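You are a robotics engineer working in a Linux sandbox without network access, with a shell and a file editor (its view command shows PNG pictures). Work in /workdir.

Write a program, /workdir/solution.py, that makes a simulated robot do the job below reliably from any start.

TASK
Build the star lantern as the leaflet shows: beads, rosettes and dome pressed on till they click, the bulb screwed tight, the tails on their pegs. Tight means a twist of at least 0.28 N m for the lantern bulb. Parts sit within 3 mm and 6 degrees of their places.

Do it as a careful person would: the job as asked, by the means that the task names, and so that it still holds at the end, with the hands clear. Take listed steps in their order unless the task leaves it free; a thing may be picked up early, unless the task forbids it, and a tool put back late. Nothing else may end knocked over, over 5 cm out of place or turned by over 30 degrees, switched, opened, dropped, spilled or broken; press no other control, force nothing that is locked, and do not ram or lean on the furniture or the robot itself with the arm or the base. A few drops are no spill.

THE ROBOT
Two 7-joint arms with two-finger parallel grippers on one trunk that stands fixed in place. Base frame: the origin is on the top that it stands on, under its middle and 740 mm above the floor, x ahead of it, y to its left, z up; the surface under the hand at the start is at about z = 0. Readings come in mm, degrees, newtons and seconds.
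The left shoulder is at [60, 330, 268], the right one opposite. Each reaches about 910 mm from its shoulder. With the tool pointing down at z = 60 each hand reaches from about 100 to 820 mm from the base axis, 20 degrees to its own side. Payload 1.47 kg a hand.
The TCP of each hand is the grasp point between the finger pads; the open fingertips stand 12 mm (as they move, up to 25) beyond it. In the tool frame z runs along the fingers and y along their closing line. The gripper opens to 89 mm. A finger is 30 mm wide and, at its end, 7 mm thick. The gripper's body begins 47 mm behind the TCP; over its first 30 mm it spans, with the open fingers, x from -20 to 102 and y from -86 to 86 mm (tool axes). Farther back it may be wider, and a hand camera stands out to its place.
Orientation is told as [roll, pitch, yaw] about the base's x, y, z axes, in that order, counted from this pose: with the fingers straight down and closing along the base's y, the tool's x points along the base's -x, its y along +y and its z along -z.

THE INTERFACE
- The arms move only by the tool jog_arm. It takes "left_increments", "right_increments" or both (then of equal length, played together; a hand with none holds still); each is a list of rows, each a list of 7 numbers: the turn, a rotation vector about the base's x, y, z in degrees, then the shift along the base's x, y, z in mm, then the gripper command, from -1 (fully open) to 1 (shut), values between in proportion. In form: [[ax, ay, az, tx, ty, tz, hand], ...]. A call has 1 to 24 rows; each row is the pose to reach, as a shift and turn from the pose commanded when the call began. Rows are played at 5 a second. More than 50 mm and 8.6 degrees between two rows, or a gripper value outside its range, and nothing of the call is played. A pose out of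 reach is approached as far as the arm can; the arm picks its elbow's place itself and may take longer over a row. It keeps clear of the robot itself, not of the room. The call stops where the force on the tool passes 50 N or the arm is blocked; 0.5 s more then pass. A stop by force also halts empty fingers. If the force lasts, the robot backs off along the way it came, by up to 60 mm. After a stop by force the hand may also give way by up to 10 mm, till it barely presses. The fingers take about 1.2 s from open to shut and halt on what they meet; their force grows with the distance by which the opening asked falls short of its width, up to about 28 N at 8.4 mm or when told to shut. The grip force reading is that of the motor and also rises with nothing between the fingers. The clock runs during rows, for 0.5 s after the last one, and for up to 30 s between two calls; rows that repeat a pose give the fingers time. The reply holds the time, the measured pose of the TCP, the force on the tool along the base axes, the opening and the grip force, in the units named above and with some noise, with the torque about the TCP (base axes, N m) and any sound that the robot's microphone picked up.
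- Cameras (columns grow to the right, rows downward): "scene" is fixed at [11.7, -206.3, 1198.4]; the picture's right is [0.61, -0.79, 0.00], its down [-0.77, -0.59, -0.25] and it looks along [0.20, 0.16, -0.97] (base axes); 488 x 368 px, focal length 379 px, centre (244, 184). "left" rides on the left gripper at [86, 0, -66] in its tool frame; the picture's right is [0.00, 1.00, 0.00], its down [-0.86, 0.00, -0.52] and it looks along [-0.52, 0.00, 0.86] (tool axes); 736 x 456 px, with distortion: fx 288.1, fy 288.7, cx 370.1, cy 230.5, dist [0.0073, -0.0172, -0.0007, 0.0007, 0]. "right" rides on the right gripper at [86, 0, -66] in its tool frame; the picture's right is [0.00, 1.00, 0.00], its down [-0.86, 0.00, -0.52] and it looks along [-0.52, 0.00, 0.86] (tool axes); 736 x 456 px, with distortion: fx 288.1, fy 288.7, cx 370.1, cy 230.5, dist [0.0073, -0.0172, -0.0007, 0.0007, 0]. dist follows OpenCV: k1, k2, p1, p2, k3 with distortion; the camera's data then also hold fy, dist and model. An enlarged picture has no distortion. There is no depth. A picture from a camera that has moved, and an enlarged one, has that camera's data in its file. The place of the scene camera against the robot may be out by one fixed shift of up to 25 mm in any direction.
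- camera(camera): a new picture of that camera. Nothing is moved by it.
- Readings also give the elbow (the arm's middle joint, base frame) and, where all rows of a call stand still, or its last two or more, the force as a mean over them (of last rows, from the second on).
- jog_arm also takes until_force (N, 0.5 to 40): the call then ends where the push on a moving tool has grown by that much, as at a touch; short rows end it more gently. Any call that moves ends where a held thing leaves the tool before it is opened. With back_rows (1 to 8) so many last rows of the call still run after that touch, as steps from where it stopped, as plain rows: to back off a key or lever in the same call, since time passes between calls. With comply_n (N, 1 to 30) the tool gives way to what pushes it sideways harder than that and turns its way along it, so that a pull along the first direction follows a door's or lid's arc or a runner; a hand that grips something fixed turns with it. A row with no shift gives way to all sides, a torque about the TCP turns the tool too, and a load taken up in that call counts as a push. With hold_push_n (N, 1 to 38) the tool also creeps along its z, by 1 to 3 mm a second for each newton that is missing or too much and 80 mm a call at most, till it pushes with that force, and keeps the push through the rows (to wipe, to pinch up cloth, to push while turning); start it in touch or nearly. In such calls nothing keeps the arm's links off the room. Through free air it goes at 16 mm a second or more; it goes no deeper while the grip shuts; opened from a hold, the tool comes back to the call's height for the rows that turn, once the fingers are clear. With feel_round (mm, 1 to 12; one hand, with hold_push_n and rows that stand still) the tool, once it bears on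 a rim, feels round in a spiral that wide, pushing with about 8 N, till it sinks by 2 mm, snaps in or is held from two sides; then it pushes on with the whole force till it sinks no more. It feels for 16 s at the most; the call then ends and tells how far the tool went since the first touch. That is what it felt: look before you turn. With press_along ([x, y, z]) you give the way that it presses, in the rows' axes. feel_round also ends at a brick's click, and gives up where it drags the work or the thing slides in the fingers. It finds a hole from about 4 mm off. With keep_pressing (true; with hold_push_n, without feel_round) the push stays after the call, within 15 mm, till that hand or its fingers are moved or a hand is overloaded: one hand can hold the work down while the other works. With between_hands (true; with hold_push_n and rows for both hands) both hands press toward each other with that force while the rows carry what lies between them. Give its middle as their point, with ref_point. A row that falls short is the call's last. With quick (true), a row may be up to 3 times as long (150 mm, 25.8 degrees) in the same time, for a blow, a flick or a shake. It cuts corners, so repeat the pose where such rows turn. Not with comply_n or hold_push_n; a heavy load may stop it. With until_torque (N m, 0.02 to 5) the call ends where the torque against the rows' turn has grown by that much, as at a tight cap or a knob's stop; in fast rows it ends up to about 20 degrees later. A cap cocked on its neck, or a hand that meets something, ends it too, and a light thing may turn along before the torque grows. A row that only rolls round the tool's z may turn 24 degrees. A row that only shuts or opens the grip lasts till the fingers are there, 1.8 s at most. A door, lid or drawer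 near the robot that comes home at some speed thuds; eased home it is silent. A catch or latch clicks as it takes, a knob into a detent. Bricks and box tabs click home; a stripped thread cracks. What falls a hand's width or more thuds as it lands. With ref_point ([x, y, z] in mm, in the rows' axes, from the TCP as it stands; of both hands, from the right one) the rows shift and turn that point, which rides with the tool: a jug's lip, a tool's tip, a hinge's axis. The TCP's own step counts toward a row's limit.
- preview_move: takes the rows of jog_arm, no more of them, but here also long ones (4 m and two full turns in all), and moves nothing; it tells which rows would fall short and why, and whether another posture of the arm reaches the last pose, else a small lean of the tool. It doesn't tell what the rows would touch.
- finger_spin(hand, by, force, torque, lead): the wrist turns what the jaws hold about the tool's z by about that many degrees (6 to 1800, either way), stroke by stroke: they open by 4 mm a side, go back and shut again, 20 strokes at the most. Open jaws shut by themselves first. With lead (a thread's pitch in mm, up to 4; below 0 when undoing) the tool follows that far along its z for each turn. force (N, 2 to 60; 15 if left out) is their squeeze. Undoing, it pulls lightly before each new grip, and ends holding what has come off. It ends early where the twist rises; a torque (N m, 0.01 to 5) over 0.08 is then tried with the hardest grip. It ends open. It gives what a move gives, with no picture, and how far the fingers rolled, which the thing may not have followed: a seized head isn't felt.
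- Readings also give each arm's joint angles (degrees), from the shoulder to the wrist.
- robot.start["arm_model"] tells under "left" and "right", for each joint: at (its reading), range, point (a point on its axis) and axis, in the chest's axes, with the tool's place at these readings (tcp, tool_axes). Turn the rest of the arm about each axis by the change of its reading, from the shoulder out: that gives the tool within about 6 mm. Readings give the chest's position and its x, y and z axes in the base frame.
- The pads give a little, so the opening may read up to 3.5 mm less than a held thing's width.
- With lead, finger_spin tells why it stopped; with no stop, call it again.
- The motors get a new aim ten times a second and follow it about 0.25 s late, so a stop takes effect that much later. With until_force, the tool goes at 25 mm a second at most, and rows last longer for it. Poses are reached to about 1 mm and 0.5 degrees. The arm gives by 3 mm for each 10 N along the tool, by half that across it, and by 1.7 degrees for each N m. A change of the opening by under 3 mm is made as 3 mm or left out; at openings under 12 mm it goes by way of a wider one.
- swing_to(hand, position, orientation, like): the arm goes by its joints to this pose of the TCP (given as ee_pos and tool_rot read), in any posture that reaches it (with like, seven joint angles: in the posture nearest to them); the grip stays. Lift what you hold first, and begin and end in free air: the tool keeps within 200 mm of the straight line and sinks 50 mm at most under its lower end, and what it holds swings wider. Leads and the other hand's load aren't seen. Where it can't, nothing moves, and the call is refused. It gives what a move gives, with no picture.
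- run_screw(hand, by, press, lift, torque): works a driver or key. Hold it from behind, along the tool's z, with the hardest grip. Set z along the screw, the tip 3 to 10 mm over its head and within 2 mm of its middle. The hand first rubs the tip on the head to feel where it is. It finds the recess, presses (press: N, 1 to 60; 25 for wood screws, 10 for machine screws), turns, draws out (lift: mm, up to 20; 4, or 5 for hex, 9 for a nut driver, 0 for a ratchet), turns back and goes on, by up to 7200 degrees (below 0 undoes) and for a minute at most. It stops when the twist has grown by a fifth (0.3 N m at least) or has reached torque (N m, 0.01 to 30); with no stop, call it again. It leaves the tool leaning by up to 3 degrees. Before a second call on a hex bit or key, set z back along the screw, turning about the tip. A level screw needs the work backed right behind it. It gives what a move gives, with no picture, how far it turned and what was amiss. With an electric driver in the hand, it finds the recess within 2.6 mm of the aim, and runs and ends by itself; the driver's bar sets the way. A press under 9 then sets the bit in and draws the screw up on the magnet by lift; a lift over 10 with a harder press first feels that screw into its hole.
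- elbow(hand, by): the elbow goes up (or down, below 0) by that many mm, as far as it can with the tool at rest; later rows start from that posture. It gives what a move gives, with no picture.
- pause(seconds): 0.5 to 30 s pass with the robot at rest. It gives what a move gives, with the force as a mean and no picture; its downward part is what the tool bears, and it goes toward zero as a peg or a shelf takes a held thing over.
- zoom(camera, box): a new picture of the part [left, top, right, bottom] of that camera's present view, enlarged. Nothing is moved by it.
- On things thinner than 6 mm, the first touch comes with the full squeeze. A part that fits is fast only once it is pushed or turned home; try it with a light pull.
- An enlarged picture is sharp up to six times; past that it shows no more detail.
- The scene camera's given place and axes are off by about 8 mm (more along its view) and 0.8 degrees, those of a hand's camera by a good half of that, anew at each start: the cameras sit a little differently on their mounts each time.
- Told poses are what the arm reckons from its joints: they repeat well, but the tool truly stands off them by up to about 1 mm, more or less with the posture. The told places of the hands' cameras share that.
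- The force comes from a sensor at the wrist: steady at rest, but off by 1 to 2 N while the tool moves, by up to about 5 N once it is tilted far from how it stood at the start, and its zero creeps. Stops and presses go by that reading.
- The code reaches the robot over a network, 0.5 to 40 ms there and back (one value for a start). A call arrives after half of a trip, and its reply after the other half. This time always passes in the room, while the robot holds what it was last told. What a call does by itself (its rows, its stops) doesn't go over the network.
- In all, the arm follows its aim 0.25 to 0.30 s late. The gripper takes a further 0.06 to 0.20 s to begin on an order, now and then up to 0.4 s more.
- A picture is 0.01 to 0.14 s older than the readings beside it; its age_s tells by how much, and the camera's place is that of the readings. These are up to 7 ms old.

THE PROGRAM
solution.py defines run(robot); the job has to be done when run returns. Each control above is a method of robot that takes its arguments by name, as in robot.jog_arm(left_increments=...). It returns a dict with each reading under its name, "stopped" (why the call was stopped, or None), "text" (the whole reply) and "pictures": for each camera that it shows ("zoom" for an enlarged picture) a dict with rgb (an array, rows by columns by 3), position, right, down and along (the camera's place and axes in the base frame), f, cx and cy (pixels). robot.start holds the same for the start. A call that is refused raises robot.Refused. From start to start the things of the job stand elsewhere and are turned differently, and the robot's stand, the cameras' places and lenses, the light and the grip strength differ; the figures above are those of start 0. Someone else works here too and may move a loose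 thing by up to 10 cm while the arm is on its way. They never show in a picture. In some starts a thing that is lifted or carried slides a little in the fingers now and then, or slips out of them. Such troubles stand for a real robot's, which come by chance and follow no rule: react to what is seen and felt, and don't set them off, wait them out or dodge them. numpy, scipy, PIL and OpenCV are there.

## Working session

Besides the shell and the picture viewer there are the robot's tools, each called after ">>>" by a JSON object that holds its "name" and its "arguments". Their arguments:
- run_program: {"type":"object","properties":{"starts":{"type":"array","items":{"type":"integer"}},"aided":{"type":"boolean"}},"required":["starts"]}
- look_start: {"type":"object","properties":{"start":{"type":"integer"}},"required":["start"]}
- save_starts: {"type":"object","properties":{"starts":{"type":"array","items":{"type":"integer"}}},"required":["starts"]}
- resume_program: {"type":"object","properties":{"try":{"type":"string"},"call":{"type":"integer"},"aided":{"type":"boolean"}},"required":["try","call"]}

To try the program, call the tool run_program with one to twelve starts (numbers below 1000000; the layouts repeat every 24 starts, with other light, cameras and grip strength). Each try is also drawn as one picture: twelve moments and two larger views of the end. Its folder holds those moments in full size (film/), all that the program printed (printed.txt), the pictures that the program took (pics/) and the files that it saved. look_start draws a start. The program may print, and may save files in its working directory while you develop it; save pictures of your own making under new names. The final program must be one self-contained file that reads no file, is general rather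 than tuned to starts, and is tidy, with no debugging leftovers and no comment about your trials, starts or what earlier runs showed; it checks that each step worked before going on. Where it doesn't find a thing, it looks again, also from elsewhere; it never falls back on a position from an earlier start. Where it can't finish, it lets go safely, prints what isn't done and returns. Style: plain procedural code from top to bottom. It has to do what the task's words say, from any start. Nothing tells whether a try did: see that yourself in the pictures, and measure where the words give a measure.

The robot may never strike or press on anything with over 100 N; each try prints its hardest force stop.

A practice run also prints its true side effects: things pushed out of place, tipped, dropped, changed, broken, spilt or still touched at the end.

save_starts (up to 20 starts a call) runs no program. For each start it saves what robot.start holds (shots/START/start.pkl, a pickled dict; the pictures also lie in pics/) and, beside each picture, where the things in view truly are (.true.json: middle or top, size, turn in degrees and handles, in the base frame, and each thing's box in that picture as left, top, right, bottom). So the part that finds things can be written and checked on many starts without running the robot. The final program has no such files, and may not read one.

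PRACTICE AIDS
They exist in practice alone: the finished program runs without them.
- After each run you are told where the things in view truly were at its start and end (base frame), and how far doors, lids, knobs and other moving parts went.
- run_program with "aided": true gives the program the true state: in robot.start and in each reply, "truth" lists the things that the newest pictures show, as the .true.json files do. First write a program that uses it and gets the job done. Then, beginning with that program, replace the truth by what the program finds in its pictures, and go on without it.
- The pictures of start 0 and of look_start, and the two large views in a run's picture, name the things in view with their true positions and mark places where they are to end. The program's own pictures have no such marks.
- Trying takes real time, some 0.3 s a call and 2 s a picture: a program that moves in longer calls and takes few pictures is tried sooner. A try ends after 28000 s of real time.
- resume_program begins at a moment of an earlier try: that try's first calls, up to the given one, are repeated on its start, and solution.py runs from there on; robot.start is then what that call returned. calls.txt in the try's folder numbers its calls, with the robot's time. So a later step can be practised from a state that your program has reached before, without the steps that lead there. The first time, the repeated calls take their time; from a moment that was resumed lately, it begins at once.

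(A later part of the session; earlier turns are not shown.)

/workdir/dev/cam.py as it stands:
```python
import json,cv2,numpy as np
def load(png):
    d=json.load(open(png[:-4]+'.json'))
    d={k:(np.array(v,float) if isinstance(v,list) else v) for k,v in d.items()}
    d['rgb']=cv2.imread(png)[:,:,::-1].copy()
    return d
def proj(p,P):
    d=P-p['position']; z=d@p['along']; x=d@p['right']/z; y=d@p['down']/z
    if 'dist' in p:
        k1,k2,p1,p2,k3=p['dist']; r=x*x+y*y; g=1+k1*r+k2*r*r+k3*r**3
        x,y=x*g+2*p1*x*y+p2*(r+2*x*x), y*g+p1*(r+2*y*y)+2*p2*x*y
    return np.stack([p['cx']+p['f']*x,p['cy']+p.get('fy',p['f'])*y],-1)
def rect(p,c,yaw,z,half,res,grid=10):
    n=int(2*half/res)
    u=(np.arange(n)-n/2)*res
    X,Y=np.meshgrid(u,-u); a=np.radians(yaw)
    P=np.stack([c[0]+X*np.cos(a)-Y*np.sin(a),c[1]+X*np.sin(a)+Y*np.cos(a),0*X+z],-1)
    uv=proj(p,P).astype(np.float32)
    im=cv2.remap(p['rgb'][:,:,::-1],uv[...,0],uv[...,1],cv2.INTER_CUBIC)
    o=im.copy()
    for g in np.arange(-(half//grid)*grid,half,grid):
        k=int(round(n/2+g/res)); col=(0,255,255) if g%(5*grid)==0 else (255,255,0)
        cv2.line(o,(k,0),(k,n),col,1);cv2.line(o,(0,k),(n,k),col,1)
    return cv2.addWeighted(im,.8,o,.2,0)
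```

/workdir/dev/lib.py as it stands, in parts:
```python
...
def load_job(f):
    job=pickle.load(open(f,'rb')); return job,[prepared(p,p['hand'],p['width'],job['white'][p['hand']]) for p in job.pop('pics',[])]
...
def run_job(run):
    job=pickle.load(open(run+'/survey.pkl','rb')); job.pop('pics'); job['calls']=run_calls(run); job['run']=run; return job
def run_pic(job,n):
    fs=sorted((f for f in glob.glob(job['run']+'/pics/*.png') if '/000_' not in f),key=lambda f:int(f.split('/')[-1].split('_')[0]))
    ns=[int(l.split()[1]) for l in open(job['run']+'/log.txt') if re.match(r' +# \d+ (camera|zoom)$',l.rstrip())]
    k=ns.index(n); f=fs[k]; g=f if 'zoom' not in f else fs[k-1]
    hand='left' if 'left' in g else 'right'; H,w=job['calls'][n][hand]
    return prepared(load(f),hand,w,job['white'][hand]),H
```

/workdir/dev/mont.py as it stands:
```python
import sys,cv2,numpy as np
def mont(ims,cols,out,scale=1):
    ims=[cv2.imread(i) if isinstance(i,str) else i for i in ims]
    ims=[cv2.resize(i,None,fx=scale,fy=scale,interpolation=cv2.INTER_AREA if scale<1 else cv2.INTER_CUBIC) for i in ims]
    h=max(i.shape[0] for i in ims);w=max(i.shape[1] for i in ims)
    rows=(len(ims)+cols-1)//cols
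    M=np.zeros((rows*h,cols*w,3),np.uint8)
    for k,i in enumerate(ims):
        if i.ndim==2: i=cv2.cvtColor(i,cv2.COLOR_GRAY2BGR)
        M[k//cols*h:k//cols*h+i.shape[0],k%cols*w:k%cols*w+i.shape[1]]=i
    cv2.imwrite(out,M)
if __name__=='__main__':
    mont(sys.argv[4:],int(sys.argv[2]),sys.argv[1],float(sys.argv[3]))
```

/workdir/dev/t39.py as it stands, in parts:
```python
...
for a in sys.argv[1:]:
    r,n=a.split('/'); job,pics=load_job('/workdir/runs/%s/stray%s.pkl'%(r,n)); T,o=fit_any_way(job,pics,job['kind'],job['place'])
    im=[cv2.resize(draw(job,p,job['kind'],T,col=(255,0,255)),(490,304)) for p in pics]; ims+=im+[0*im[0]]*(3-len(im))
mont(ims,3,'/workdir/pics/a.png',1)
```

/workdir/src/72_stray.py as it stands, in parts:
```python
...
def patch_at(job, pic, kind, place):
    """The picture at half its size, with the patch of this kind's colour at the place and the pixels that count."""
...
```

>>> {"name": "run_program", "arguments": {"starts": [20,21,23,12,15,18,22,16], "aided": true}}

```text
start 20: the program ran to its end; ended at 2091 s after 1094 calls; force stops 0; side effects: none; picture: runs/035_start20/film.png
truly, at the start (base frame, mm): lantern frame middle [374.0, -234.0, 21.0], turned -87.0 degrees; red star point middle [286.0, -12.0, 10.0], turned 25.0 degrees; red star point middle [148.0, 157.0, 10.0], turned 33.0 degrees; red star point middle [233.0, 306.0, 10.0], turned 158.0 degrees; red star point middle [356.0, 383.0, 10.0], turned -6.0 degrees; red star point middle [471.0, 1.0, 10.0], turned -173.0 degrees; blue collar middle [393.0, 160.0, 9.0], turned -99.0 degrees; pink lantern tail middle [550.0, 228.0, 7.0], turned 90.0 degrees; pink lantern tail middle [389.0, 281.0, 7.0], turned 154.0 degrees; yellow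 bead middle [463.0, -428.0, 9.0], turned 49.0 degrees; green rosette middle [218.0, -490.0, 9.0], turned 8.0 degrees; yellow bead middle [182.0, -415.0, 9.0], turned -29.0 degrees; green rosette middle [294.0, -488.0, 9.0], turned -117.0 degrees; yellow bead middle [243.0, -585.0, 9.0], turned 71.0 degrees; green rosette middle [131.0, -195.0, 9.0], turned 118.0 degrees; yellow bead middle [126.0, -533.0, 9.0], turned -30.0 degrees
truly, at the end (base frame, mm): lantern frame middle [292.0, 76.0, 21.0], turned -57.0 degrees; red star point middle [361.0, 121.0, 16.0], turned 33.0 degrees; red star point middle [356.0, 29.0, 16.0], turned -38.0 degrees; red star point middle [216.0, 82.0, 16.0], turned 177.0 degrees; red star point middle [274.0, 153.0, 16.0], turned 105.0 degrees; red star point middle [267.0, 5.0, 16.0], turned -111.0 degrees; blue collar middle [295.0, 77.0, 23.0], turned -109.0 degrees; pink lantern tail middle [201.0, -81.0, 11.0], turned -147.0 degrees; pink lantern tail middle [112.0, 53.0, 11.0], turned -146.0 degrees; yellow bead middle [376.0, 13.0, 23.0], turned 33.0 degrees; green rosette middle [342.0, -336.0, 9.0], turned 2.0 degrees; yellow bead middle [259.0, -19.0, 23.0], turned 70.0 degrees; green rosette middle [329.0, 168.0, 15.0], turned -83.0 degrees; yellow bead middle [192.0, 82.0, 23.0], turned 134.0 degrees; green rosette middle [214.0, 24.0, 15.0], turned -104.0 degrees; green rosette middle [219.0, 138.0, 15.0], turned 137.0 degrees
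The lantern is built.

start 21: the program ran to its end; ended at 1692 s after 912 calls; force stops 1, the hardest at 50 N; side effects: none; picture: runs/035_start21/film.png
truly, at the start (base frame, mm): lantern frame middle [310.0, -118.0, 21.0], turned 178.0 degrees; red star point middle [307.0, 105.0, 10.0], turned -157.0 degrees; red star point middle [297.0, 227.0, 10.0], turned 10.0 degrees; red star point middle [279.0, 352.0, 10.0], turned -3.0 degrees; red star point middle [258.0, 507.0, 10.0], turned -179.0 degrees; red star point middle [421.0, 123.0, 10.0], turned 94.0 degrees; blue collar middle [423.0, 261.0, 9.0], turned -94.0 degrees; pink lantern tail middle [598.0, 383.0, 7.0], turned -49.0 degrees; pink lantern tail middle [457.0, 435.0, 7.0], turned 129.0 degrees; yellow bead middle [483.0, -195.0, 9.0], turned 82.0 degrees; green rosette middle [204.0, -306.0, 9.0], turned -155.0 degrees; yellow bead middle [324.0, -295.0, 9.0], turned -155.0 degrees; green rosette middle [415.0, -469.0, 9.0], turned -91.0 degrees; yellow bead middle [460.0, -292.0, 9.0], turned -135.0 degrees; green rosette middle [295.0, -489.0, 9.0], turned 46.0 degrees; yellow bead middle [137.0, -436.0, 9.0], turned -105.0 degrees
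truly, at the end (base frame, mm): lantern frame middle [331.0, -113.0, 21.0], turned 179.0 degrees; red star point middle [256.0, -138.0, 16.0], turned -163.0 degrees; red star point middle [379.0, -53.0, 16.0], turned 52.0 degrees; red star point middle [330.0, -194.0, 16.0], turned -91.0 degrees; red star point middle [287.0, -51.0, 16.0], turned 124.0 degrees; red star point middle [405.0, -142.0, 16.0], turned -19.0 degrees; blue collar middle [331.0, -116.0, 23.0], turned -137.0 degrees; pink lantern tail middle [598.0, 383.0, 7.0], turned -49.0 degrees; pink lantern tail middle [457.0, 435.0, 7.0], turned 129.0 degrees; yellow bead middle [273.0, -31.0, 23.0], turned -31.0 degrees; green rosette middle [272.0, -193.0, 15.0], turned -126.0 degrees; yellow bead middle [429.0, -150.0, 23.0], turned 69.0 degrees; green rosette middle [424.0, -89.0, 15.0], turned 32.0 degrees; yellow bead middle [329.0, -219.0, 23.0], turned -61.0 degrees; green rosette middle [240.0, -84.0, 15.0], turned 146.0 degrees; yellow bead middle [233.0, -146.0, 23.0], turned -177.0 degrees
Not fitted: 1 x bulb, 1 x dome, 2 x tail

start 23: the program ran to its end; ended at 1596 s after 924 calls; force stops 0; side effects: none; picture: runs/035_start23/film.png
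truly, at the start (base frame, mm): lantern frame middle [264.0, -133.0, 21.0], turned 176.0 degrees; red star point middle [298.0, 102.0, 10.0], turned -3.0 degrees; red star point middle [403.0, 171.0, 10.0], turned -94.0 degrees; red star point middle [222.0, 234.0, 10.0], turned -180.0 degrees; red star point middle [184.0, 382.0, 10.0], turned 101.0 degrees; red star point middle [508.0, 60.0, 10.0], turned -11.0 degrees; blue collar middle [526.0, 184.0, 9.0], turned -24.0 degrees; pink lantern tail middle [364.0, 311.0, 7.0], turned 25.0 degrees; pink lantern tail middle [495.0, 378.0, 7.0], turned -172.0 degrees; yellow bead middle [471.0, -346.0, 9.0], turned -144.0 degrees; green rosette middle [335.0, -451.0, 9.0], turned 125.0 degrees; yellow bead middle [553.0, -475.0, 9.0], turned -112.0 degrees; green rosette middle [142.0, -547.0, 9.0], turned -1.0 degrees; yellow bead middle [417.0, -325.0, 9.0], turned 58.0 degrees; green rosette middle [402.0, -535.0, 9.0], turned 129.0 degrees; yellow bead middle [221.0, -421.0, 9.0], turned 45.0 degrees
truly, at the end (base frame, mm): lantern frame middle [264.0, -133.0, 21.0], turned 176.0 degrees; red star point middle [314.0, -75.0, 16.0], turned 50.0 degrees; red star point middle [336.0, -165.0, 16.0], turned -21.0 degrees; red star point middle [187.0, -157.0, 16.0], turned -166.0 degrees; red star point middle [259.0, -215.0, 16.0], turned -94.0 degrees; red star point middle [221.0, -70.0, 16.0], turned 123.0 degrees; blue collar middle [526.0, 184.0, 9.0], turned -24.0 degrees; pink lantern tail middle [364.0, 311.0, 7.0], turned 25.0 degrees; pink lantern tail middle [495.0, 378.0, 7.0], turned -172.0 degrees; yellow bead middle [208.0, -50.0, 23.0], turned -21.0 degrees; green rosette middle [335.0,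 -451.0, 9.0], turned 125.0 degrees; yellow bead middle [419.0, -50.0, 9.0], turned -9.0 degrees; green rosette middle [142.0, -547.0, 9.0], turned -1.0 degrees; yellow bead middle [329.0, -57.0, 23.0], turned 109.0 degrees; green rosette middle [402.0, -535.0, 9.0], turned 129.0 degrees; yellow bead middle [221.0, -421.0, 9.0], turned 45.0 degrees
Not fitted: 3 x bead, 1 x collar, 5 x rosette, 1 x bulb, 1 x dome, 2 x tail

start 12: the program ran to its end; ended at 1724 s after 885 calls; force stops 0; side effects: none; picture: runs/035_start12/film.png
truly, at the start (base frame, mm): lantern frame middle [323.0, -226.0, 21.0], turned -90.0 degrees; red star point middle [203.0, -20.0, 10.0], turned -7.0 degrees; red star point middle [227.0, 84.0, 10.0], turned 40.0 degrees; red star point middle [104.0, 147.0, 10.0], turned -120.0 degrees; red star point middle [396.0, 26.0, 10.0], turned 11.0 degrees; blue collar middle [498.0, 342.0, 9.0], turned -91.0 degrees; pink lantern tail middle [379.0, 165.0, 7.0], turned 55.0 degrees; pink lantern tail middle [533.0, 156.0, 7.0], turned 46.0 degrees; yellow bead middle [343.0, -405.0, 9.0], turned 99.0 degrees; green rosette middle [321.0, -630.0, 9.0], turned -51.0 degrees; yellow bead middle [618.0, -436.0, 9.0], turned 9.0 degrees; green rosette middle [378.0, -569.0, 9.0], turned 88.0 degrees; yellow bead middle [194.0, -547.0, 9.0], turned 171.0 degrees; green rosette middle [181.0, -413.0, 9.0], turned 62.0 degrees; yellow bead middle [521.0, -498.0, 9.0], turned -93.0 degrees; green rosette middle [261.0, -503.0, 9.0], turned -121.0 degrees
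truly, at the end (base frame, mm): lantern frame middle [345.0, -201.0, 21.0], turned -91.0 degrees; red star point middle [372.0, -275.0, 16.0], turned -74.0 degrees; red star point middle [374.0, -126.0, 16.0], turned 71.0 degrees; red star point middle [285.0, -247.0, 16.0], turned -145.0 degrees; red star point middle [285.0, -154.0, 16.0], turned 144.0 degrees; red star point middle [428.0, -202.0, 16.0], turned -1.0 degrees; blue collar middle [349.0, -201.0, 23.0], turned -148.0 degrees; pink lantern tail middle [184.0, -119.0, 11.0], turned 180.0 degrees; pink lantern tail middle [182.0, -279.0, 11.0], turned 179.0 degrees; yellow bead middle [379.0, -299.0, 23.0], turned 104.0 degrees; green rosette middle [318.0, -293.0, 15.0], turned 36.0 degrees; yellow bead middle [265.0, -260.0, 23.0], turned 100.0 degrees; green rosette middle [428.0, -145.0, 15.0], turned 93.0 degrees; yellow bead middle [452.0, -202.0, 23.0], turned -129.0 degrees; green rosette middle [252.0, -200.0, 15.0], turned 132.0 degrees; green rosette middle [320.0, -108.0, 15.0], turned -28.0 degrees
The lantern is built.

start 15: the program ran to its end; ended at 2608 s after 1374 calls; force stops 0; side effects: none; picture: runs/035_start15/film.png
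truly, at the start (base frame, mm): lantern frame middle [303.0, -142.0, 21.0], turned 95.0 degrees; red star point middle [288.0, 75.0, 10.0], turned -4.0 degrees; red star point middle [280.0, 157.0, 10.0], turned 0.0 degrees; red star point middle [218.0, 371.0, 10.0], turned 41.0 degrees; red star point middle [101.0, 99.0, 10.0], turned 79.0 degrees; red star point middle [447.0, 126.0, 10.0], turned 117.0 degrees; blue collar middle [629.0, 171.0, 9.0], turned 157.0 degrees; pink lantern tail middle [408.0, 240.0, 7.0], turned 159.0 degrees; pink lantern tail middle [367.0, 381.0, 7.0], turned 18.0 degrees; yellow bead middle [457.0, -556.0, 9.0], turned 9.0 degrees; green rosette middle [161.0, -418.0, 9.0], turned 137.0 degrees; yellow bead middle [376.0, -364.0, 9.0], turned -11.0 degrees; green rosette middle [585.0, -415.0, 9.0], turned -48.0 degrees; yellow bead middle [466.0, -337.0, 9.0], turned -124.0 degrees; green rosette middle [248.0, -603.0, 9.0], turned -123.0 degrees; yellow bead middle [318.0, -448.0, 9.0], turned -37.0 degrees
truly, at the end (base frame, mm): lantern frame middle [279.0, -141.0, 21.0], turned 97.0 degrees; red star point middle [333.0, -88.0, 16.0], turned 43.0 degrees; red star point middle [344.0, -180.0, 16.0], turned -29.0 degrees; red star point middle [197.0, -151.0, 16.0], turned -173.0 degrees; red star point middle [260.0, -219.0, 16.0], turned -101.0 degrees; red star point middle [242.0, -70.0, 16.0], turned 115.0 degrees; blue collar middle [275.0, -142.0, 23.0], turned 36.0 degrees; pink lantern tail middle [450.0, -202.0, 11.0], turned 7.0 degrees; pink lantern tail middle [432.0, -43.0, 11.0], turned 7.0 degrees; yellow bead middle [233.0, -48.0, 23.0], turned -64.0 degrees; green rosette middle [204.0, -207.0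, 15.0], turned -136.0 degrees; yellow bead middle [366.0, -192.0, 23.0], turned -10.0 degrees; green rosette middle [191.0, -94.0, 15.0], turned -152.0 degrees; yellow bead middle [173.0, -154.0, 23.0], turned -174.0 degrees; green rosette middle [295.0, -47.0, 15.0], turned -5.0 degrees; yellow bead middle [352.0, -72.0, 23.0], turned 38.0 degrees
The lantern is built.

start 18: the program ran to its end; ended at 1538 s after 826 calls; force stops 0; side effects: none; picture: runs/035_start18/film.png
truly, at the start (base frame, mm): lantern frame middle [269.0, -113.0, 21.0], turned 8.0 degrees; red star point middle [257.0, 131.0, 10.0], turned 9.0 degrees; red star point middle [140.0, 190.0, 10.0], turned -93.0 degrees; red star point middle [497.0, 464.0, 10.0], turned -138.0 degrees; red star point middle [292.0, 449.0, 10.0], turned 40.0 degrees; red star point middle [412.0, 150.0, 10.0], turned 111.0 degrees; blue collar middle [413.0, 285.0, 9.0], turned -99.0 degrees; pink lantern tail middle [430.0, 375.0, 7.0], turned -180.0 degrees; pink lantern tail middle [604.0, 335.0, 7.0], turned -167.0 degrees; yellow bead middle [528.0, -346.0, 9.0], turned -161.0 degrees; green rosette middle [305.0, -402.0, 9.0], turned 162.0 degrees; yellow bead middle [458.0, -164.0, 9.0], turned -5.0 degrees; green rosette middle [630.0, -306.0, 9.0], turned -91.0 degrees; yellow bead middle [354.0, -340.0, 9.0], turned -130.0 degrees; green rosette middle [400.0, -402.0, 9.0], turned -180.0 degrees; yellow bead middle [279.0, -490.0, 9.0], turned -43.0 degrees
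truly, at the end (base frame, mm): lantern frame middle [263.0, -104.0, 21.0], turned 7.0 degrees; red star point middle [185.0, -86.0, 16.0], turned 169.0 degrees; red star point middle [225.0, -170.0, 16.0], turned -119.0 degrees; red star point middle [253.0, -22.0, 16.0], turned 97.0 degrees; red star point middle [316.0, -158.0, 16.0], turned -47.0 degrees; red star point middle [334.0, -67.0, 16.0], turned 25.0 degrees; blue collar middle [263.0, -100.0, 23.0], turned -167.0 degrees; pink lantern tail middle [430.0, 375.0, 7.0], turned -180.0 degrees; pink lantern tail middle [604.0, 335.0, 7.0], turned -167.0 degrees; yellow bead middle [357.0, -57.0, 23.0], turned -137.0 degrees; green rosette middle [197.0, -29.0, 15.0], turned -110.0 degrees; yellow bead middle [251.0, 2.0, 23.0], turned 61.0 degrees; green rosette middle [275.0, -197.0, 15.0], turned 21.0 degrees; yellow bead middle [333.0, -176.0, 23.0], turned -177.0 degrees; green rosette middle [358.0, -119.0, 15.0], turned -117.0 degrees; yellow bead middle [162.0, -80.0, 23.0], turned -24.0 degrees
Not fitted: 1 x bulb, 1 x dome, 2 x tail

start 22: the program ran to its end; ended at 1570 s after 784 calls; force stops 0; side effects: none; picture: runs/035_start22/film.png
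truly, at the start (base frame, mm): lantern frame middle [381.0, 443.0, 21.0], turned -175.0 degrees; red star point middle [92.0, 535.0, 10.0], turned -141.0 degrees; red star point middle [270.0, 733.0, 10.0], turned -8.0 degrees; red star point middle [316.0, 998.0, 10.0], turned -11.0 degrees; red star point middle [174.0, 862.0, 10.0], turned -157.0 degrees; red star point middle [436.0, 650.0, 10.0], turned -1.0 degrees; blue collar middle [410.0, 771.0, 9.0], turned -82.0 degrees; pink lantern tail middle [638.0, 876.0, 7.0], turned -23.0 degrees; pink lantern tail middle [563.0, 768.0, 7.0], turned 128.0 degrees; yellow bead middle [366.0, 78.0, 9.0], turned 168.0 degrees; green rosette middle [497.0, 233.0, 9.0], turned 137.0 degrees; yellow bead middle [269.0, 117.0, 9.0], turned 69.0 degrees; green rosette middle [131.0, 140.0, 9.0], turned -37.0 degrees; yellow bead middle [460.0, 175.0, 9.0], turned -100.0 degrees; green rosette middle [175.0, 269.0, 9.0], turned -179.0 degrees; yellow bead middle [551.0, 219.0, 9.0], turned 160.0 degrees
truly, at the end (base frame, mm): lantern frame middle [379.0, 444.0, 21.0], turned -175.0 degrees; red star point middle [328.0, 500.0, 16.0], turned 131.0 degrees; red star point middle [420.0, 508.0, 16.0], turned 60.0 degrees; red star point middle [387.0, 363.0, 16.0], turned -85.0 degrees; red star point middle [308.0, 410.0, 16.0], turned -157.0 degrees; red star point middle [456.0, 423.0, 16.0], turned -13.0 degrees; blue collar middle [380.0, 441.0, 23.0], turned -107.0 degrees; pink lantern tail middle [444.0, 614.0, 11.0], turned 95.0 degrees; pink lantern tail middle [285.0, 599.0, 11.0], turned 95.0 degrees; yellow bead middle [480.0, 418.0, 23.0], turned -157.0 degrees; green rosette middle [444.0, 368.0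, 15.0], turned 161.0 degrees; yellow bead middle [432.0, 529.0, 23.0], turned -142.0 degrees; green rosette middle [469.0, 479.0, 15.0], turned 61.0 degrees; yellow bead middle [312.0, 518.0, 23.0], turned -131.0 degrees; green rosette middle [285.0, 462.0, 15.0], turned 2.0 degrees; yellow bead middle [389.0, 338.0, 23.0], turned -159.0 degrees
The lantern is built.

start 16: the program ran to its end; ended at 1974 s after 1013 calls; force stops 0; side effects: none; picture: runs/035_start16/film.png
truly, at the start (base frame, mm): lantern frame middle [381.0, -158.0, 21.0], turned 1.0 degrees; red star point middle [277.0, 53.0, 10.0], turned 166.0 degrees; red star point middle [285.0, 169.0, 10.0], turned -5.0 degrees; red star point middle [116.0, 183.0, 10.0], turned 148.0 degrees; red star point middle [200.0, 351.0, 10.0], turned 96.0 degrees; red star point middle [455.0, 48.0, 10.0], turned -22.0 degrees; blue collar middle [406.0, 178.0, 9.0], turned -85.0 degrees; pink lantern tail middle [630.0, 343.0, 7.0], turned 55.0 degrees; pink lantern tail middle [381.0, 320.0, 7.0], turned -32.0 degrees; yellow bead middle [447.0, -350.0, 9.0], turned 132.0 degrees; green rosette middle [237.0, -413.0, 9.0], turned -47.0 degrees; yellow bead middle [482.0, -446.0, 9.0], turned 154.0 degrees; green rosette middle [316.0, -391.0, 9.0], turned 9.0 degrees; yellow bead middle [520.0, -385.0, 9.0], turned 112.0 degrees; green rosette middle [145.0, -171.0, 9.0], turned -86.0 degrees; yellow bead middle [178.0, -263.0, 9.0], turned 151.0 degrees
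truly, at the end (base frame, mm): lantern frame middle [379.0, -163.0, 21.0], turned 0.0 degrees; red star point middle [380.0, -82.0, 16.0], turned 90.0 degrees; red star point middle [453.0, -136.0, 16.0], turned 18.0 degrees; red star point middle [304.0, -135.0, 16.0], turned 162.0 degrees; red star point middle [332.0, -223.0, 16.0], turned -126.0 degrees; red star point middle [425.0, -223.0, 16.0], turned -55.0 degrees; blue collar middle [380.0, -160.0, 23.0], turned -117.0 degrees; pink lantern tail middle [298.0, -326.0, 11.0], turned -91.0 degrees; pink lantern tail middle [459.0, -326.0, 11.0], turned -90.0 degrees; yellow bead middle [379.0, -57.0, 23.0], turned -165.0 degrees; green rosette middle [436.0, -81.0, 15.0], turned 22.0 degrees; yellow bead middle [477.0, -128.0, 23.0], turned -173.0 degrees; green rosette middle [471.0, -190.0, 15.0], turned 46.0 degrees; yellow bead middle [281.0, -128.0, 23.0], turned -125.0 degrees; green rosette middle [322.0, -81.0, 15.0], turned 66.0 degrees; yellow bead middle [439.0, -243.0, 23.0], turned 8.0 degrees
The lantern is built.
```

```bash
cd /workdir; python3 dev/rep.py runs/035_start{20,21,23,18} | cut -c1-2600
```

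```text
035_start20 calib.5 found20 min2.0 |@61 poR c3 any@88(z-0 t0 .96/.95) ....|@148 poL c18 held@159(2.5 .1 -.8 t1 m.81) t5.8 +|@181 beR c3 DROP any@208(z0 t0 .98/.97) +|@224 beR c5 DROP any@251(z14 t4 .93/.45) |@251 beR c3* any@291(z0 t0 .97/.97) +|@307 beR c8 t5.5 <snap> +|@336 coR c3 chk(10 m.99 c.85) DROP any@363(z18 t22 .98/.71) |@363 coL c0* any@396(z-0 t0 .98/.98) .++|@440 roR c10 DROP any@467(z5 t16 .95/.85) |@467 roR c15* any@497(z1 t0 .96/.96) +|@510 roR c11 DROP any@539(z9 t28 .93/.75) |@539 roR c26* chk(1 m.63 c.96) any@565(z9 t28 .94/.77) |@565 roR c27* any@590(z9 t28 .94/.78) |@590 roL c31* any@618(z9 t29 .95/.75) |@618 roR c18* STOP@625(SLIP) any@643(z18 t176 .95/.80) |@643 roR c108* held@654(.0 .0 .0 t114 m.40) any@676(z18 t178 .96/.80) |@676 roL c94* <pop> held@687(.0 .0 .0 t96 m.40) any@709(z5 t16 .96/.87) |@709 roL c0* any@743(z0 t0 .96/.96) |@743 roR c10 frm@750(.0 -.0 m.00) frm@750(.0 4.0 m.00) frm@750(.0 -4.0 m.00) frm@750(.0 8.0 m.00) frm@750(.0 -8.0 m.00) frm@750(.0 12.0 m.00) frm@750(.0 -12.0 m.00) [refound [-317.04  -64.57   -.49   -.1     .03   31.7 ]] any@781(z0 t0 .96/.96) ++|@808 buR c0 DROP any@836(z42 t151 .79/.61) |@836 buR c83* chk(2 m.53 c.90) held@847(.0 .0 .0 t72 m.40) any@868(z11 t83 .85/.55) |@868 buR c7* any@898(z1 t14 .78/.69) |@898 buL c0 spin400 spin469 frm@924(1.2 2.3 m.97) [gap 1.06 .97] |@929 doR c4 DROP <thud> any@970(z23 t85 .96/.85 v2) |@970 doR c7* held@979(.1 -.6 .0 t5 m.94) any@1001(z-0 t0 .95/.94) +|@1017 taL c3 chk(8 m.93 c.96) DROP any@1045(z-0 t0 .94/.94) .|@1060 taR c75* held@1072(.0 .0 .0 t0 m.40) |@1076 taL c5 held@1088(-.1 .0 -.4 t2 m.59) |
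035_start21 calib1.4 found20 min3.0 |@60 poR c3 DROP any@88(z11 t18 .96/.79) |@88 poL c9* any@123(z-1 t0 .94/.93) .....|@197 beR c2 DROP any@225(z15 t124 .97/.75) |@225 beR c82* held@235(.8 -.8 -.0 t60 m.81) any@255(z13 t116 .96/.81) |@255 beL c74* held@267(.5 1.1 -.6 t61 m.72) any@288(z10 t88 .97/.74) |@288 beL c11* held@298(-.5 -.0 .4 t12 m.97) any@318(z1 t2 .97/.94) ++|@351 beR c3 DROP any@380(z11 t94 .91/.75) |@380 beR c97* held@388(-.7 -1.0 1.6 t94 m.81) any@410(z10 t90 .97/.78) |@410 beR c8* held@421(.6 .6 -.2 t12 m.99) any@443(z1 t2 .97/.93) ++|@472 beR c22* +.+|@537 roR c10 t7.7 <snap> ++|@586 roR c22 DROP any@613(z11 t16 .96/.68) |@613 roR c1* any@643(z1 t4 .95/.94) +|@659 buR c0 DROP any@688(z12 t85 .27/.16) any@699(z46 t175 .75/.68) |@699 buR c94* held@710(-1.1 .3 .1 t97 m.81) any@731(z9 t77 .84/.52) |@731 buR c4* held@740(.7 .4 .5 t0 m.58) any@762(z8 t76 .83/.47) |@762 buL c3* held@773(.4 .3 .1 t0 m.57) any@797(z21 t59 .77/.67) |@797 buR c70* chk(6 m.34 c.87) any@822(z19 t58 .76/.66) |@822 buR c64* chk(4 m.64 c.88) STOP@830(SLIP) any@848(z53 t130 .76/.63) |@848 buL c104* chk(5 m.52 c.90) |@853 buL c111* chk(1 m.52 c.82) any@878(z20 t60 .78/.68) |@878 buR c29* chk(3 m.61 c.99) any@903(z22 t60 .78/.67) |@903 buR c25* chk(2 m.60 c.97) STOP@908( the force on the tool passed its limit at 50 N (the reading) |
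035_start23 calib.4 found20 min2.5 |@59 poR c3 STOP@68(SLIP) any@88(z-0 t0 .95/.95) |@88 poL c3 chk(2 m.31 c.73) any@108(z0 t0 .91/.91) .|@123 poL c3 chk(3 m.32 c.73) any@144(z-1 t0 .91/.91) .|@158 poL c3 chk(1 m.27 c.74) any@178(z-0 t0 .95/.95) ..|@210 poL c82* held@224(1.6 -2.1 -1.2 t1 m.67) .++|@273 beR c4 DROP any@300(z17 t171 .70/.56) |@300 beR c90* held@308(.2 .0 -.7 t171 m.88) any@337(z18 t174 .92/.70) |@337 beR c90* held@347(.4 -.3 -.3 t174 m.85) any@367(z18 t176 .91/.68) |@367 beR c90* held@375(.0 .2 -1.0 t176 m.94) any@404(z18 t174 .92/.69) |@404 beR c90* held@414(1.1 -.1 -.3 t174 m.96) any@434(z18 t174 .89/.66) |@434 beR c90* held@442(.5 -.2 -.8 t174 m.95) any@471(z17 t174 .93/.71) |@471 beR c90* held@481(-.2 -.1 -.6 t175 m.96) any@501(z18 t176 .91/.67) |@501 beR c90* held@509(1.0 .4 -.5 t176 m.98) any@531(z18 t177 .92/.70) |@531 beR c90* held@541(-.8 -.1 -.8 t177 m.96) any@561(z18 t174 .90/.67) |@561 beR c90* held@569(.7 -.1 -.4 t174 m.93) any@591(z18 t174 .92/.70) |@591 beR c90* held@601(.4 -.3 -.4 t174 m.93) any@621(z18 t174 .89/.66) |@621 beR c90* held@629(.5 .0 -.8 t174 m.90) any@656(z18 t174 .92/.70) |@656 beR c90* held@666(.3 -.1 -.8 t174 m.98) any@686(z18 t175 .89/.67) |@686 beR c90* held@694(.0 .3 -.8 t175 m.97) any@723(z18 t175 .93/.70) |@723 beR c90* held@733(.5 .1 .1 t175 m.96) any@753(z18 t175 .91/.67) |@753 beR c90* held@761(.0 .0 -.7 t175 m.95) any@790(z18 t177 .91/.70) |@790 beR c90* held@800(.6 -.2 -.7 t177 m.95) any@820(z18 t176 .90/.67) |@820 beR c90* held@828(.8 .1 -.4 t176 m.99) any@857(z18 t174 .92/.70) |@857 beR c90* held@867(.3 -.3 -.7 t174 m.92) any@887(z17 t172 .90/.68) |@887 beR c90* held@895(.4 -.3 .2 t172 m.90) any@922(z18 t177 .92/.69) |
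035_start18 calib.8 found20 min2.9 .|@74 poR c3 held@86(-.1 -.4 -2.9 t3 m.91) |@90 poL c3 t5.3 t5.1 t5.1 t4.7 STOP@107(SLIP) t6.9 any@127(z3 t3 .94/.91) |@127 poL c3* held@138(-3.3 .0 2.8 t0 m.85) any@158(z-0 t0 .96/.95) |@158 poL c2 held@166(-.9 -.1 -3.2 t2 m.88) .|@186 poL c18* .++++|@278 beR c6 t7.0 <snap> .|@311 roR c10 DROP any@339(z-0 t0 .96/.96) +++|@387 roR c14 DROP any@412(z17 t180 .95/.80) |@412 roR c94* held@423(.8 -.8 .7 t103 m.75) any@444(z16 t90 .97/.59) |@444 roR c9* held@452(.2 -.7 .5 t12 m.70) any@474(z1 t3 .96/.95) +|@487 roR c41* DROP any@509(z1 t2 .97/.93 v1) |@509 roR c37* SHORT@515 +|@539 buR c13* DROP any@573(z13 t90 .88/.59) |@573 buR c63* held@584(-.4 -1.1 -.5 t0 m.50) any@605(z9 t18 .07/.04) any@615(z20 t61 .76/.68) |@615 buR c177* chk(5 m.51 c.88) any@638(z20 t61 .76/.67) |@638 buR c82* chk(4 m.62 c.83) any@662(z10 t30 .76/.64) |@662 buL c52* chk(10 m.47 c.99) any@687(z9 t29 .76/.65) |@687 buR c78* chk(2 m.40 c.79) STOP@694(SLIP) any@705(z11 t83 .22/.08 v1) any@716(z12 t87 .33/.23) any@728(z11 t29 .76/.62) |@728 buL c35* chk(3 m.38 c.97) STOP@733(SLIP) any@754(z11 t29 .76/.63) |@754 buR c28* chk(4 m.44 c1.00) any@780(z10 t32 .76/.65) |@780 buL c76* chk(6 m.48 c1.00) any@802(z11 t85 .22/.09 v1) any@813(z14 t97 .35/.25) any@824(z1 t13 .81/.75) |
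```

```bash
cd /workdir && python3 dev/rep.py runs/035_start{12,15,22,16} | sed 's/held@[0-9]*([^t]*t/h(t/g' | cut -c1-2600
```

```text
035_start12 calib.8 found20 min1.7 .|@75 poR c3 h(t2 m.92) ..|@121 poL c17* chk(0 m.60 c.97) .|@151 beR c3 STOP@159(SLIP) any@177(z13 t108 .85/.72) |@177 beR c260* STOP@185(SLIP) any@204(z12 t69 .86/.55) |@204 beL c13* h(t12 m.66) any@238(z9 t90 .95/.76) |@238 beR c10* h(t19 m.95) any@268(z-0 t0 .97/.97) |@268 beR c3 t6.4 <snap> +|@301 beR c3 t6.1 <snap> +|@332 beR c10 DROP any@359(z0 t0 .98/.97) |@359 beR c8 t7.2 <snap> |@375 coL c3 chk(8 m.96 c.83) DROP any@403(z-0 t0 .99/.98) .+|@432 roR c10 DROP any@461(z20 t148 .93/.70) |@461 roR c97* h(t84 m.40) any@492(z17 t91 .96/.59) |@492 roR c10* h(t12 m.68) any@524(z0 t0 .95/.95) +++|@572 roR c17 DROP any@607(z4 t10 .95/.91) |@607 roR c14* any@639(z1 t3 .96/.95) +|@652 buR c0 h(t1 m.93) spin400 spin474 [gap 1.05 .98] |@688 doR c4 DROP any@715(z23 t85 .93/.83) |@715 doR c26* h(t30 m1.00) any@745(z-1 t0 .94/.93) |@745 doR c4 <snap> [shift tail [24.09 26.75] 6992.4 27.4] |@767 taR c4 DROP any@795(z-1 t0 .94/.94) .|@811 taR c221* DROP any@840(z21 t14 .55/.55) any@868(z0 t0 .93/.93) .|
035_start15 calib1.1 found20 min2.8 ..|@89 poL c3 STOP@98(SLIP) any@118(z9 t8 .91/.84) |@118 poL c3* any@149(z0 t0 .97/.97) .|@161 poL c10 chk(6 m.35 c.65) any@185(z0 t0 .94/.94) .|@201 poL c19* .+|@248 beR c3 t6.0 <snap> |@264 beR c3 DROP any@291(z11 t97 .93/.80) |@291 beR c12* chk(1 m.56 c.97) h(t24 m.62) any@324(z2 t2 .97/.91) +++.+|@403 roR c10 DROP any@432(z21 t28 .90/.51) |@432 roL c32* any@460(z21 t29 .89/.51) |@460 roR c36* chk(1 m.62 c.92) |@464 roR c34* chk(1 m.50 c.91) STOP@469(SLIP) any@487(z21 t30 .90/.50) |@487 roR c33* any@511(z21 t30 .88/.50) |@511 roR c33* chk(1 m.50 c.90) STOP@518(SLIP) any@536(z21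 t32 .87/.48) |@536 roL c28* STOP@544(SLIP) any@564(z22 t33 .87/.47) |@564 roL c30* REFUSED@567 any@593(z21 t32 .88/.48) |@593 roR c43* chk(1 m.64 c.91) any@620(z21 t32 .89/.49) |@620 roL c34* any@648(z21 t27 .88/.51) |@648 roL c31* any@681(z1 t2 .95/.95) |@681 roR c11 frm@691(.0 .0 m.00) frm@691(.0 4.0 m.00) frm@691(.0 -4.0 m.00) frm@691(.0 8.0 m.00) frm@691(1.3 -8.8 m.11) frm@691(.0 12.0 m.00) frm@691(.0 -12.0 m.00) h(t1 m.82) [refound [ 7.81 25.12  .07 -.17  .02  2.31]] any@722(z2 t4 .95/.93) +++|@768 roR c32* h(t3 m.85) |@783 roR c14 t7.5 t7.1 <snap> |@800 buR c1 chk(1 m.85 c.52) DROP any@827(z10 t80 .87/.47) |@827 buR c7* chk(1 m.54 c.94) h(t2 m.72) any@858(z10 t77 .84/.50) |@858 buL c4* h(t1 m.58) any@894(z7 t72 .88/.57) |@894 buR c5* h(t0 m.62) any@927(z9 t79 .83/.48) |@927 buL c5* h(t2 m.67) any@964(z8 t75 .87/.58) |@964 buR c6* h(t1 m.58) any@997(z9 t77 .83/.49) |@997 buL c4* h(t8 m.65) any@1034(z9 t22 .61/.56) any@1044(z10 t89 .30/.16) any@1048(z7 t72 .28/.14 v1) any@1067(z10 t21 .60/.56) any@1072(z7 t72 .27/.14 v1) any@1083(z12 t90 .30/.16) any@1136(z10 t89 .31/.20) any@1142(z3 t50 .60/.51 v1) any@1206(z2 t14 .75/.67) |@1206 buR c3 spin400 spin482 [gap 1.04 .95] |@1241 doR c4 DROP any@1271(z32 t77 .85/.58) |@1271 doR c6* chk(4 m.50 c.78) h(t1 m.81) any@1302(z-0 t0 .95/.95) |@1302 doL c4 t4.7 <snap> |@1317 taL c3 chk(7 m.77 c.99) DROP any@1344(z3 t1 .92/.91) ..|
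035_start22 calib.6 found20 min1.2 ....|@111 poL c12 chk(9 m.31 c.61) any@138(z-0 t0 .96/.96) |@138 poL c61* h(t1 m.56) |@152 poL c3 t5.4 t5.1 t5.8 t5.4 t5.0 t4.8 t5.3 t5.1 t5.5 t5.2 t5.4 t5.3 t9.5 t4.6 t5.2 t5.2 t5.3 t4.8 h(t2 m.94) +++++|@268 coL c3 chk(12 m1.00 c.83) |@284 roL c10 DROP any@311(z1 t2 .96/.95) +|@327 roL c12 DROP any@354(z1 t0 .95/.95) |@354 roL c12 STOP@362(SLIP) any@380(z1 t6 .91/.90) ++|@411 roL c13 chk(1 m.62 c.61) t6.2 <snap> |@428 roL c29* DROP any@461(z0 t2 .95/.95) +|@477 buL c0 DROP any@504(z24 t109 .84/.56) |@504 buR c69* chk(0 m.64 c.97) h(t26 m.75) any@538(z11 t84 .85/.57) |@538 buL c7* any@568(z12 t86 .31/.21) any@578(z1 t13 .81/.73) |@578 buL c0 spin400 frm@599(3.8 .7 m.93) spin468 [gap 1.02 .94] |@609 doL c4 DROP any@636(z35 t85 .84/.61) |@636 doL c14* h(t15 m.97) any@667(z-1 t0 .94/.93) +|@681 taL c10 DROP any@714(z1 t3 .94/.94) .|@729 taL c73* STOP@735(SLIP) any@754(z0 t0 .93/.93) |@754 taL c39* .|
035_start16 calib.7 found20 min3.6 |@59 poL c3 DROP any@88(z5 t5 .93/.88) |@88 poL c4* chk(2 m.57 c.92) h(t4 m.82) any@120(z-0 t0 .97/.97) ...|@160 poL c13 sit(.5 m.58 c.92) |@176 poL c68* h(t0 m.52) |@191 poL c3 t5.0 t4.5 t4.8 t4.5 t4.8 t4.8 t4.5 t4.7 t5.0 t4.5 t4.5 t4.3 t4.8 t4.3 t4.0 t3.8 t4.3 t4.0 t4.6 t4.2 t4.4 t4.1 t4.7 t3.9 t4.2 t3.9 t4.4 t4.0 t4.4 t4.0 t3.7 t3.8 t4.2 t3.9 t17.4 t3.7 t4.0 t3.9 t4.4 t3.7 t9.1 t3.7 t4.0 t9.0 t3.7 t3.7 any@287(z0 t1 .97/.97) .++++|@364 beR c21* +.+++|@457 roR c13 DROP any@485(z14 t27 .96/.63) |@485 roL c1* h(t3 m.92) any@519(z1 t3 .95/.94) +|@535 roR c29* STOP@543(SLIP) any@562(z1 t2 .95/.94) +|@577 buR c0 chk(1 m.94 c.61) DROP any@604(z7 t74 .82/.57) |@604 buL c51* STOP@613(SLIP) any@633(z11 t82 .85/.57) |@633 buR c33* any@659(z12 t86 .84/.58) |@659 buR c115* h(t48 m.40) any@692(z25 t111 .78/.56) |@692 buR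 c67* chk(1 m.56 c.73) h(t30 m.40) any@724(z10 t82 .77/.52) |@724 buL c6* any@758(z1 t10 .71/.65) |@758 buR c1 spin400 spin469 [gap .94 .92] |@792 doR c4 DROP any@820(z32 t63 .93/.61) |@820 doL c2* any@854(z-1 t0 .96/.95) |@854 doR c4 h(t1 m.59) <snap> |@871 taL c3 DROP <thud> any@903(z7 t21 .49/.56) any@925(z5 t17 .50/.56) any@978(z-0 t0 .91/.91) .|@994 taR c7 h(t4 m.80) |
```

```bash
cd /workdir/dev && cat > t41.py <<'E'
# show stray dumps with masks: RUN/N ...
from lib import *
ims=[]
for a in sys.argv[1:]:
    r,n=a.split('/'); job,pics=load_job('/workdir/runs/%s/stray%s.pkl'%(r,n)); row=[]
    for p in pics:
        v=patch_at(job,p,job['kind'],job['place']); im=cv2.resize(p['rgb'][:,:,::-1],v['patch'].shape[::-1],interpolation=cv2.INTER_AREA)
        cv2.drawContours(im,cv2.findContours(np.uint8(v['patch']),cv2.RETR_LIST,cv2.CHAIN_APPROX_NONE)[0],-1,(255,0,255),1)
        h,w=im.shape[:2]; row.append(cv2.resize(im[:,(w-h)//2:(w+h)//2],(240,240)))
    ims+=row+[0*row[0]]*(3-len(row))
mont(ims,6,'/workdir/pics/a.png',1)
E
python3 t41.py 035_start21/{699,731,762,797,848,903} 035_start18/{573,615} 035_start20/{836,898}
```

```text
(no output)
```

View /workdir/pics/a.png

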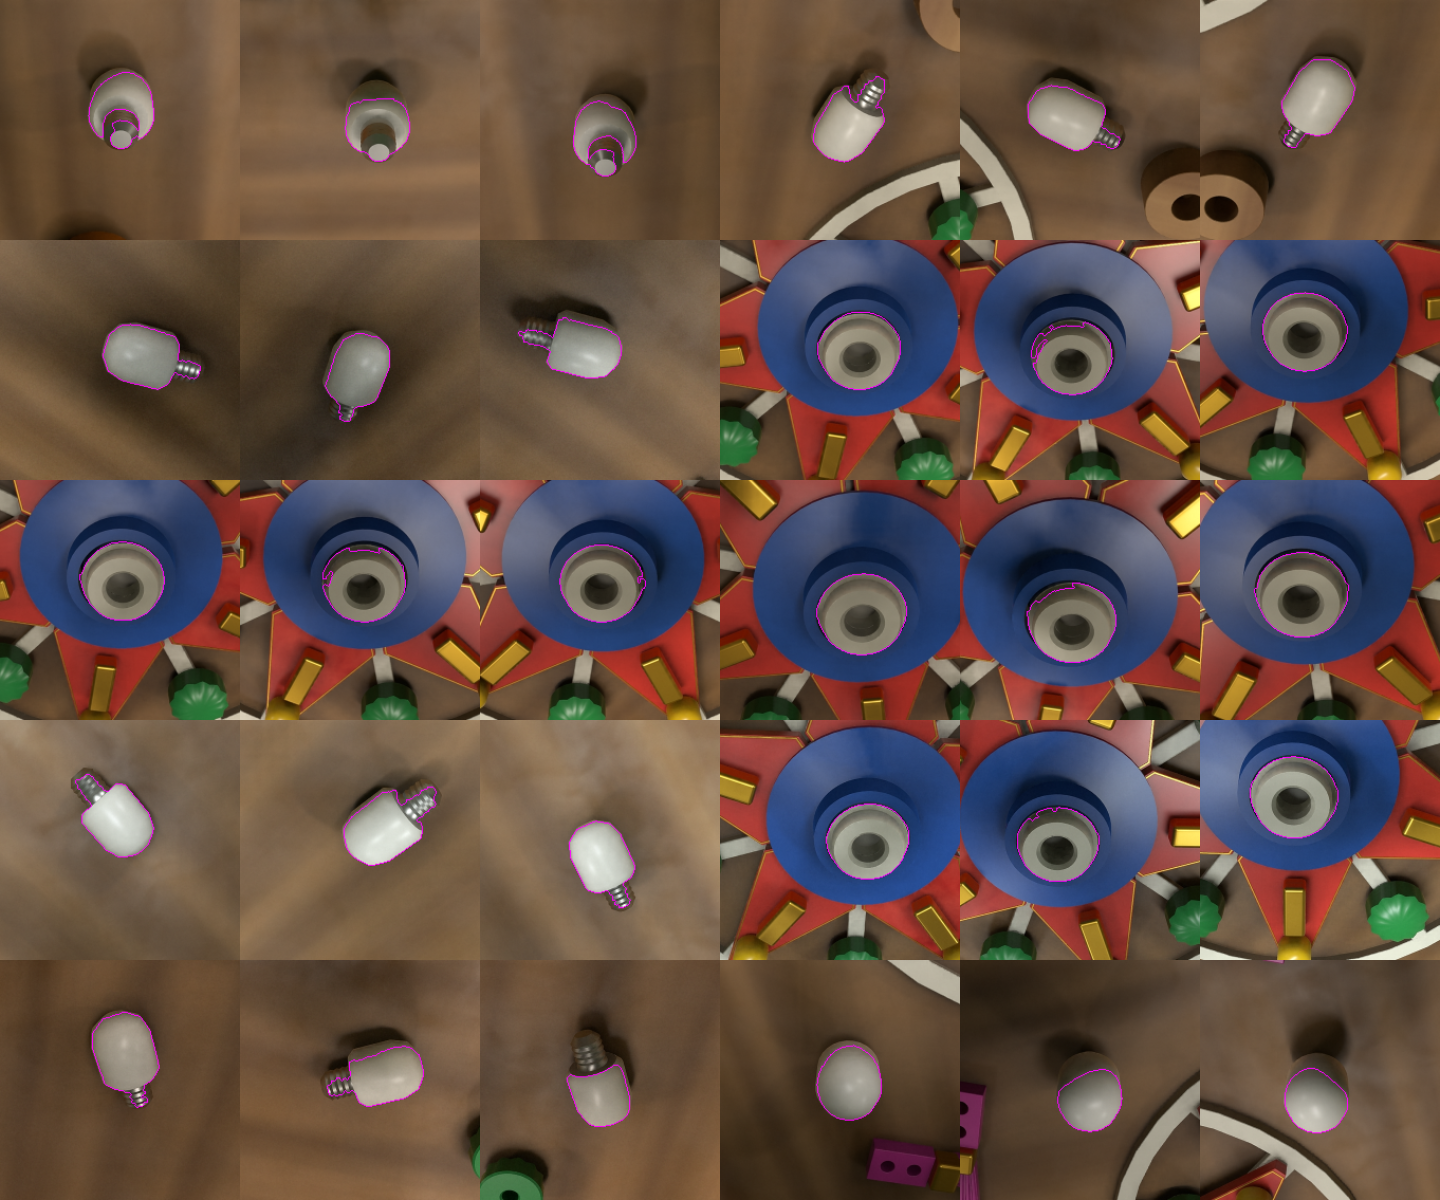

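```bash
cd /workdir && grep -A26 -E '^ +# 191 ' runs/035_start16/log.txt | sed 's/   # //; s/jog_ar //; s/J \[[^]]*\]//; s/, / /g; s/  */ /g' | tail -17 | cut -c1-170; grep -A28 -E '^ +# 90 ' runs/035_start18/log.txt | sed 's/   # //; s/jog_ar //; s/J \[[^]]*\]//; s/, / /g; s/  */ /g' | tail -17 | cut -c1-170; cd dev; cat > t42.py <<'E'
# show run pictures: RUN/N ...
from lib import *
ims=[]
for a in sys.argv[2:]:
    r,n=a.split('/'); job=run_job('/workdir/runs/'+r)
    for k in range(int(n),int(n)+40):
        try: pic,H=run_pic(job,k); break
        except ValueError: pass
    im=(255*(pic['rgb'][:,:,::-1]/255)**.8).astype(np.uint8).copy(); im=cv2.resize(im,(736,456)); cv2.putText(im,r[-2:]+'/%d'%k,(5,20),0,.7,(0,255,255),2); ims.append(im)
c=int(sys.argv[1]); mont(ims,c,'/workdir/pics/a.png',2/c*.95)
E
python3 t42.py 3 035_start16/{200,201,267} 035_start22/{160,161} 035_start18/102
```

```text
199 camera
frame [-0.27 0.31 -0.62 0.08 -0.1 -0.1 ] 0.96
200 zoom
held point [ 0.04 -0.28 -1.43] tilt 1.82 0.81
201 t396 l {'until_force': 4} [340.1 -214.8 47.1] [0.2 0.0 55.4] F [0.2 0.5 1.2] Tz 0.0 w 12.0 28.0 stopped in row 16: FORCE
touch [ 0.45 -0.38 4.95]
202 t398 l {'until_force': 8} [340.1 -215.0 46.6] [0.1 -0.5 55.5] F [0.1 0.9 0.8] Tz -0.01 w 12.0 28.0 stopped in row 5: FORCE
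touch [ 0.45 -0.58 4.45]
203 t402 l {'until_force': 4} [340.1 -214.5 47.0] [0.1 0.0 55.5] F [0.0 0.1 0.8] Tz -0.01 w 12.0 28.0 stopped in row 20: FORCE
touch [ 0.45 -0.08 4.85]
204 t404 l {'until_force': 8} [339.9 -214.4 46.7] [0.0 -0.3 55.1] F [-0.5 -0.2 0.9] Tz 0.0 w 12.0 27.8 stopped in row 5: FORCE
touch [0.25 0.02 4.55]
205 t408 l {'until_force': 4} [339.5 -215.1 47.0] [0.3 0.3 55.1] F [0.1 -0.1 0.5] Tz -0.01 w 12.0 27.9 stopped in row 19: FORCE
touch [-0.15 -0.68 4.85]
206 t410 l {'until_force': 8} [339.7 -215.8 46.9] [0.1 -0.1 55.2] F [0.7 0.3 1.0] Tz -0.01 w 12.0 28.0 stopped in row 4: FORCE
touch [ 0.05 -1.38 4.75]
207 t414 l {'until_force': 4} [338.1 -213.2 46.7] [0.1 -0.2 55.1] F [0.0 -0.1 0.6] Tz -0.01 w 12.0 27.9 stopped in row 19: FORCE
98 t206 l [286.0 445.6 36.2] [0.2 0.2 -140.1] F [-0.2 -0.1 0.2] Tz -0.01 w 12.0 28.3 
99 t212 l [376.6 159.8 88.5] [-0.2 -0.1 166.7] F [0.4 -0.1 -0.5] Tz -0.01 w 12.0 27.6 
100 t217 l [319.4 -162.1 67.6] [-0.1 -0.1 133.5] F [0.2 0.2 0.1] Tz -0.01 w 12.0 27.2 
101 camera
frame [-0.56 0.29 0.21 0.09 0.07 -0. ] 0.97
102 zoom
held point [-0.76 0.1 -0.58] tilt 0.33 0.8
103 t221 l {'until_force': 4} [319.1 -161.4 47.4] [-0.1 -0.1 134.0] F [0.1 0.2 0.5] Tz 0.0 w 12.0 27.8 stopped in row 15: FORCE
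touch [ 0.64 -0.08 5.26]
104 t222 l {'until_force': 8} [319.0 -161.6 47.2] [-0.1 -0.1 134.0] F [0.2 -0.1 0.5] Tz 0.0 w 12.0 27.7 stopped in row 5: FORCE
touch [ 0.54 -0.28 5.06]
105 t227 l {'until_force': 4} [317.7 -160.8 47.2] [-0.1 -0.2 133.5] F [-0.1 0.0 0.9] Tz 0.0 w 12.0 28.2 stopped in row 20: FORCE
touch [-0.76 0.52 5.06]
106 t228 l {'until_force': 8} [317.5 -160.7 46.8] [-0.1 -0.2 133.5] F [0.2 -0.5 0.9] Tz -0.01 w 12.0 27.3 stopped in row 5: FORCE
touch [-0.96 0.62 4.66]
107 t233 l {'until_force': 4} [319.9 -162.0 49.0] [-0.1 -0.2 134.0] F [0.1 0.2 0.5] Tz -0.01 w 0.0 22.3 stopped in row 19: the held thing left the tool
touch [ 1.44 -0.68 6.86]
```

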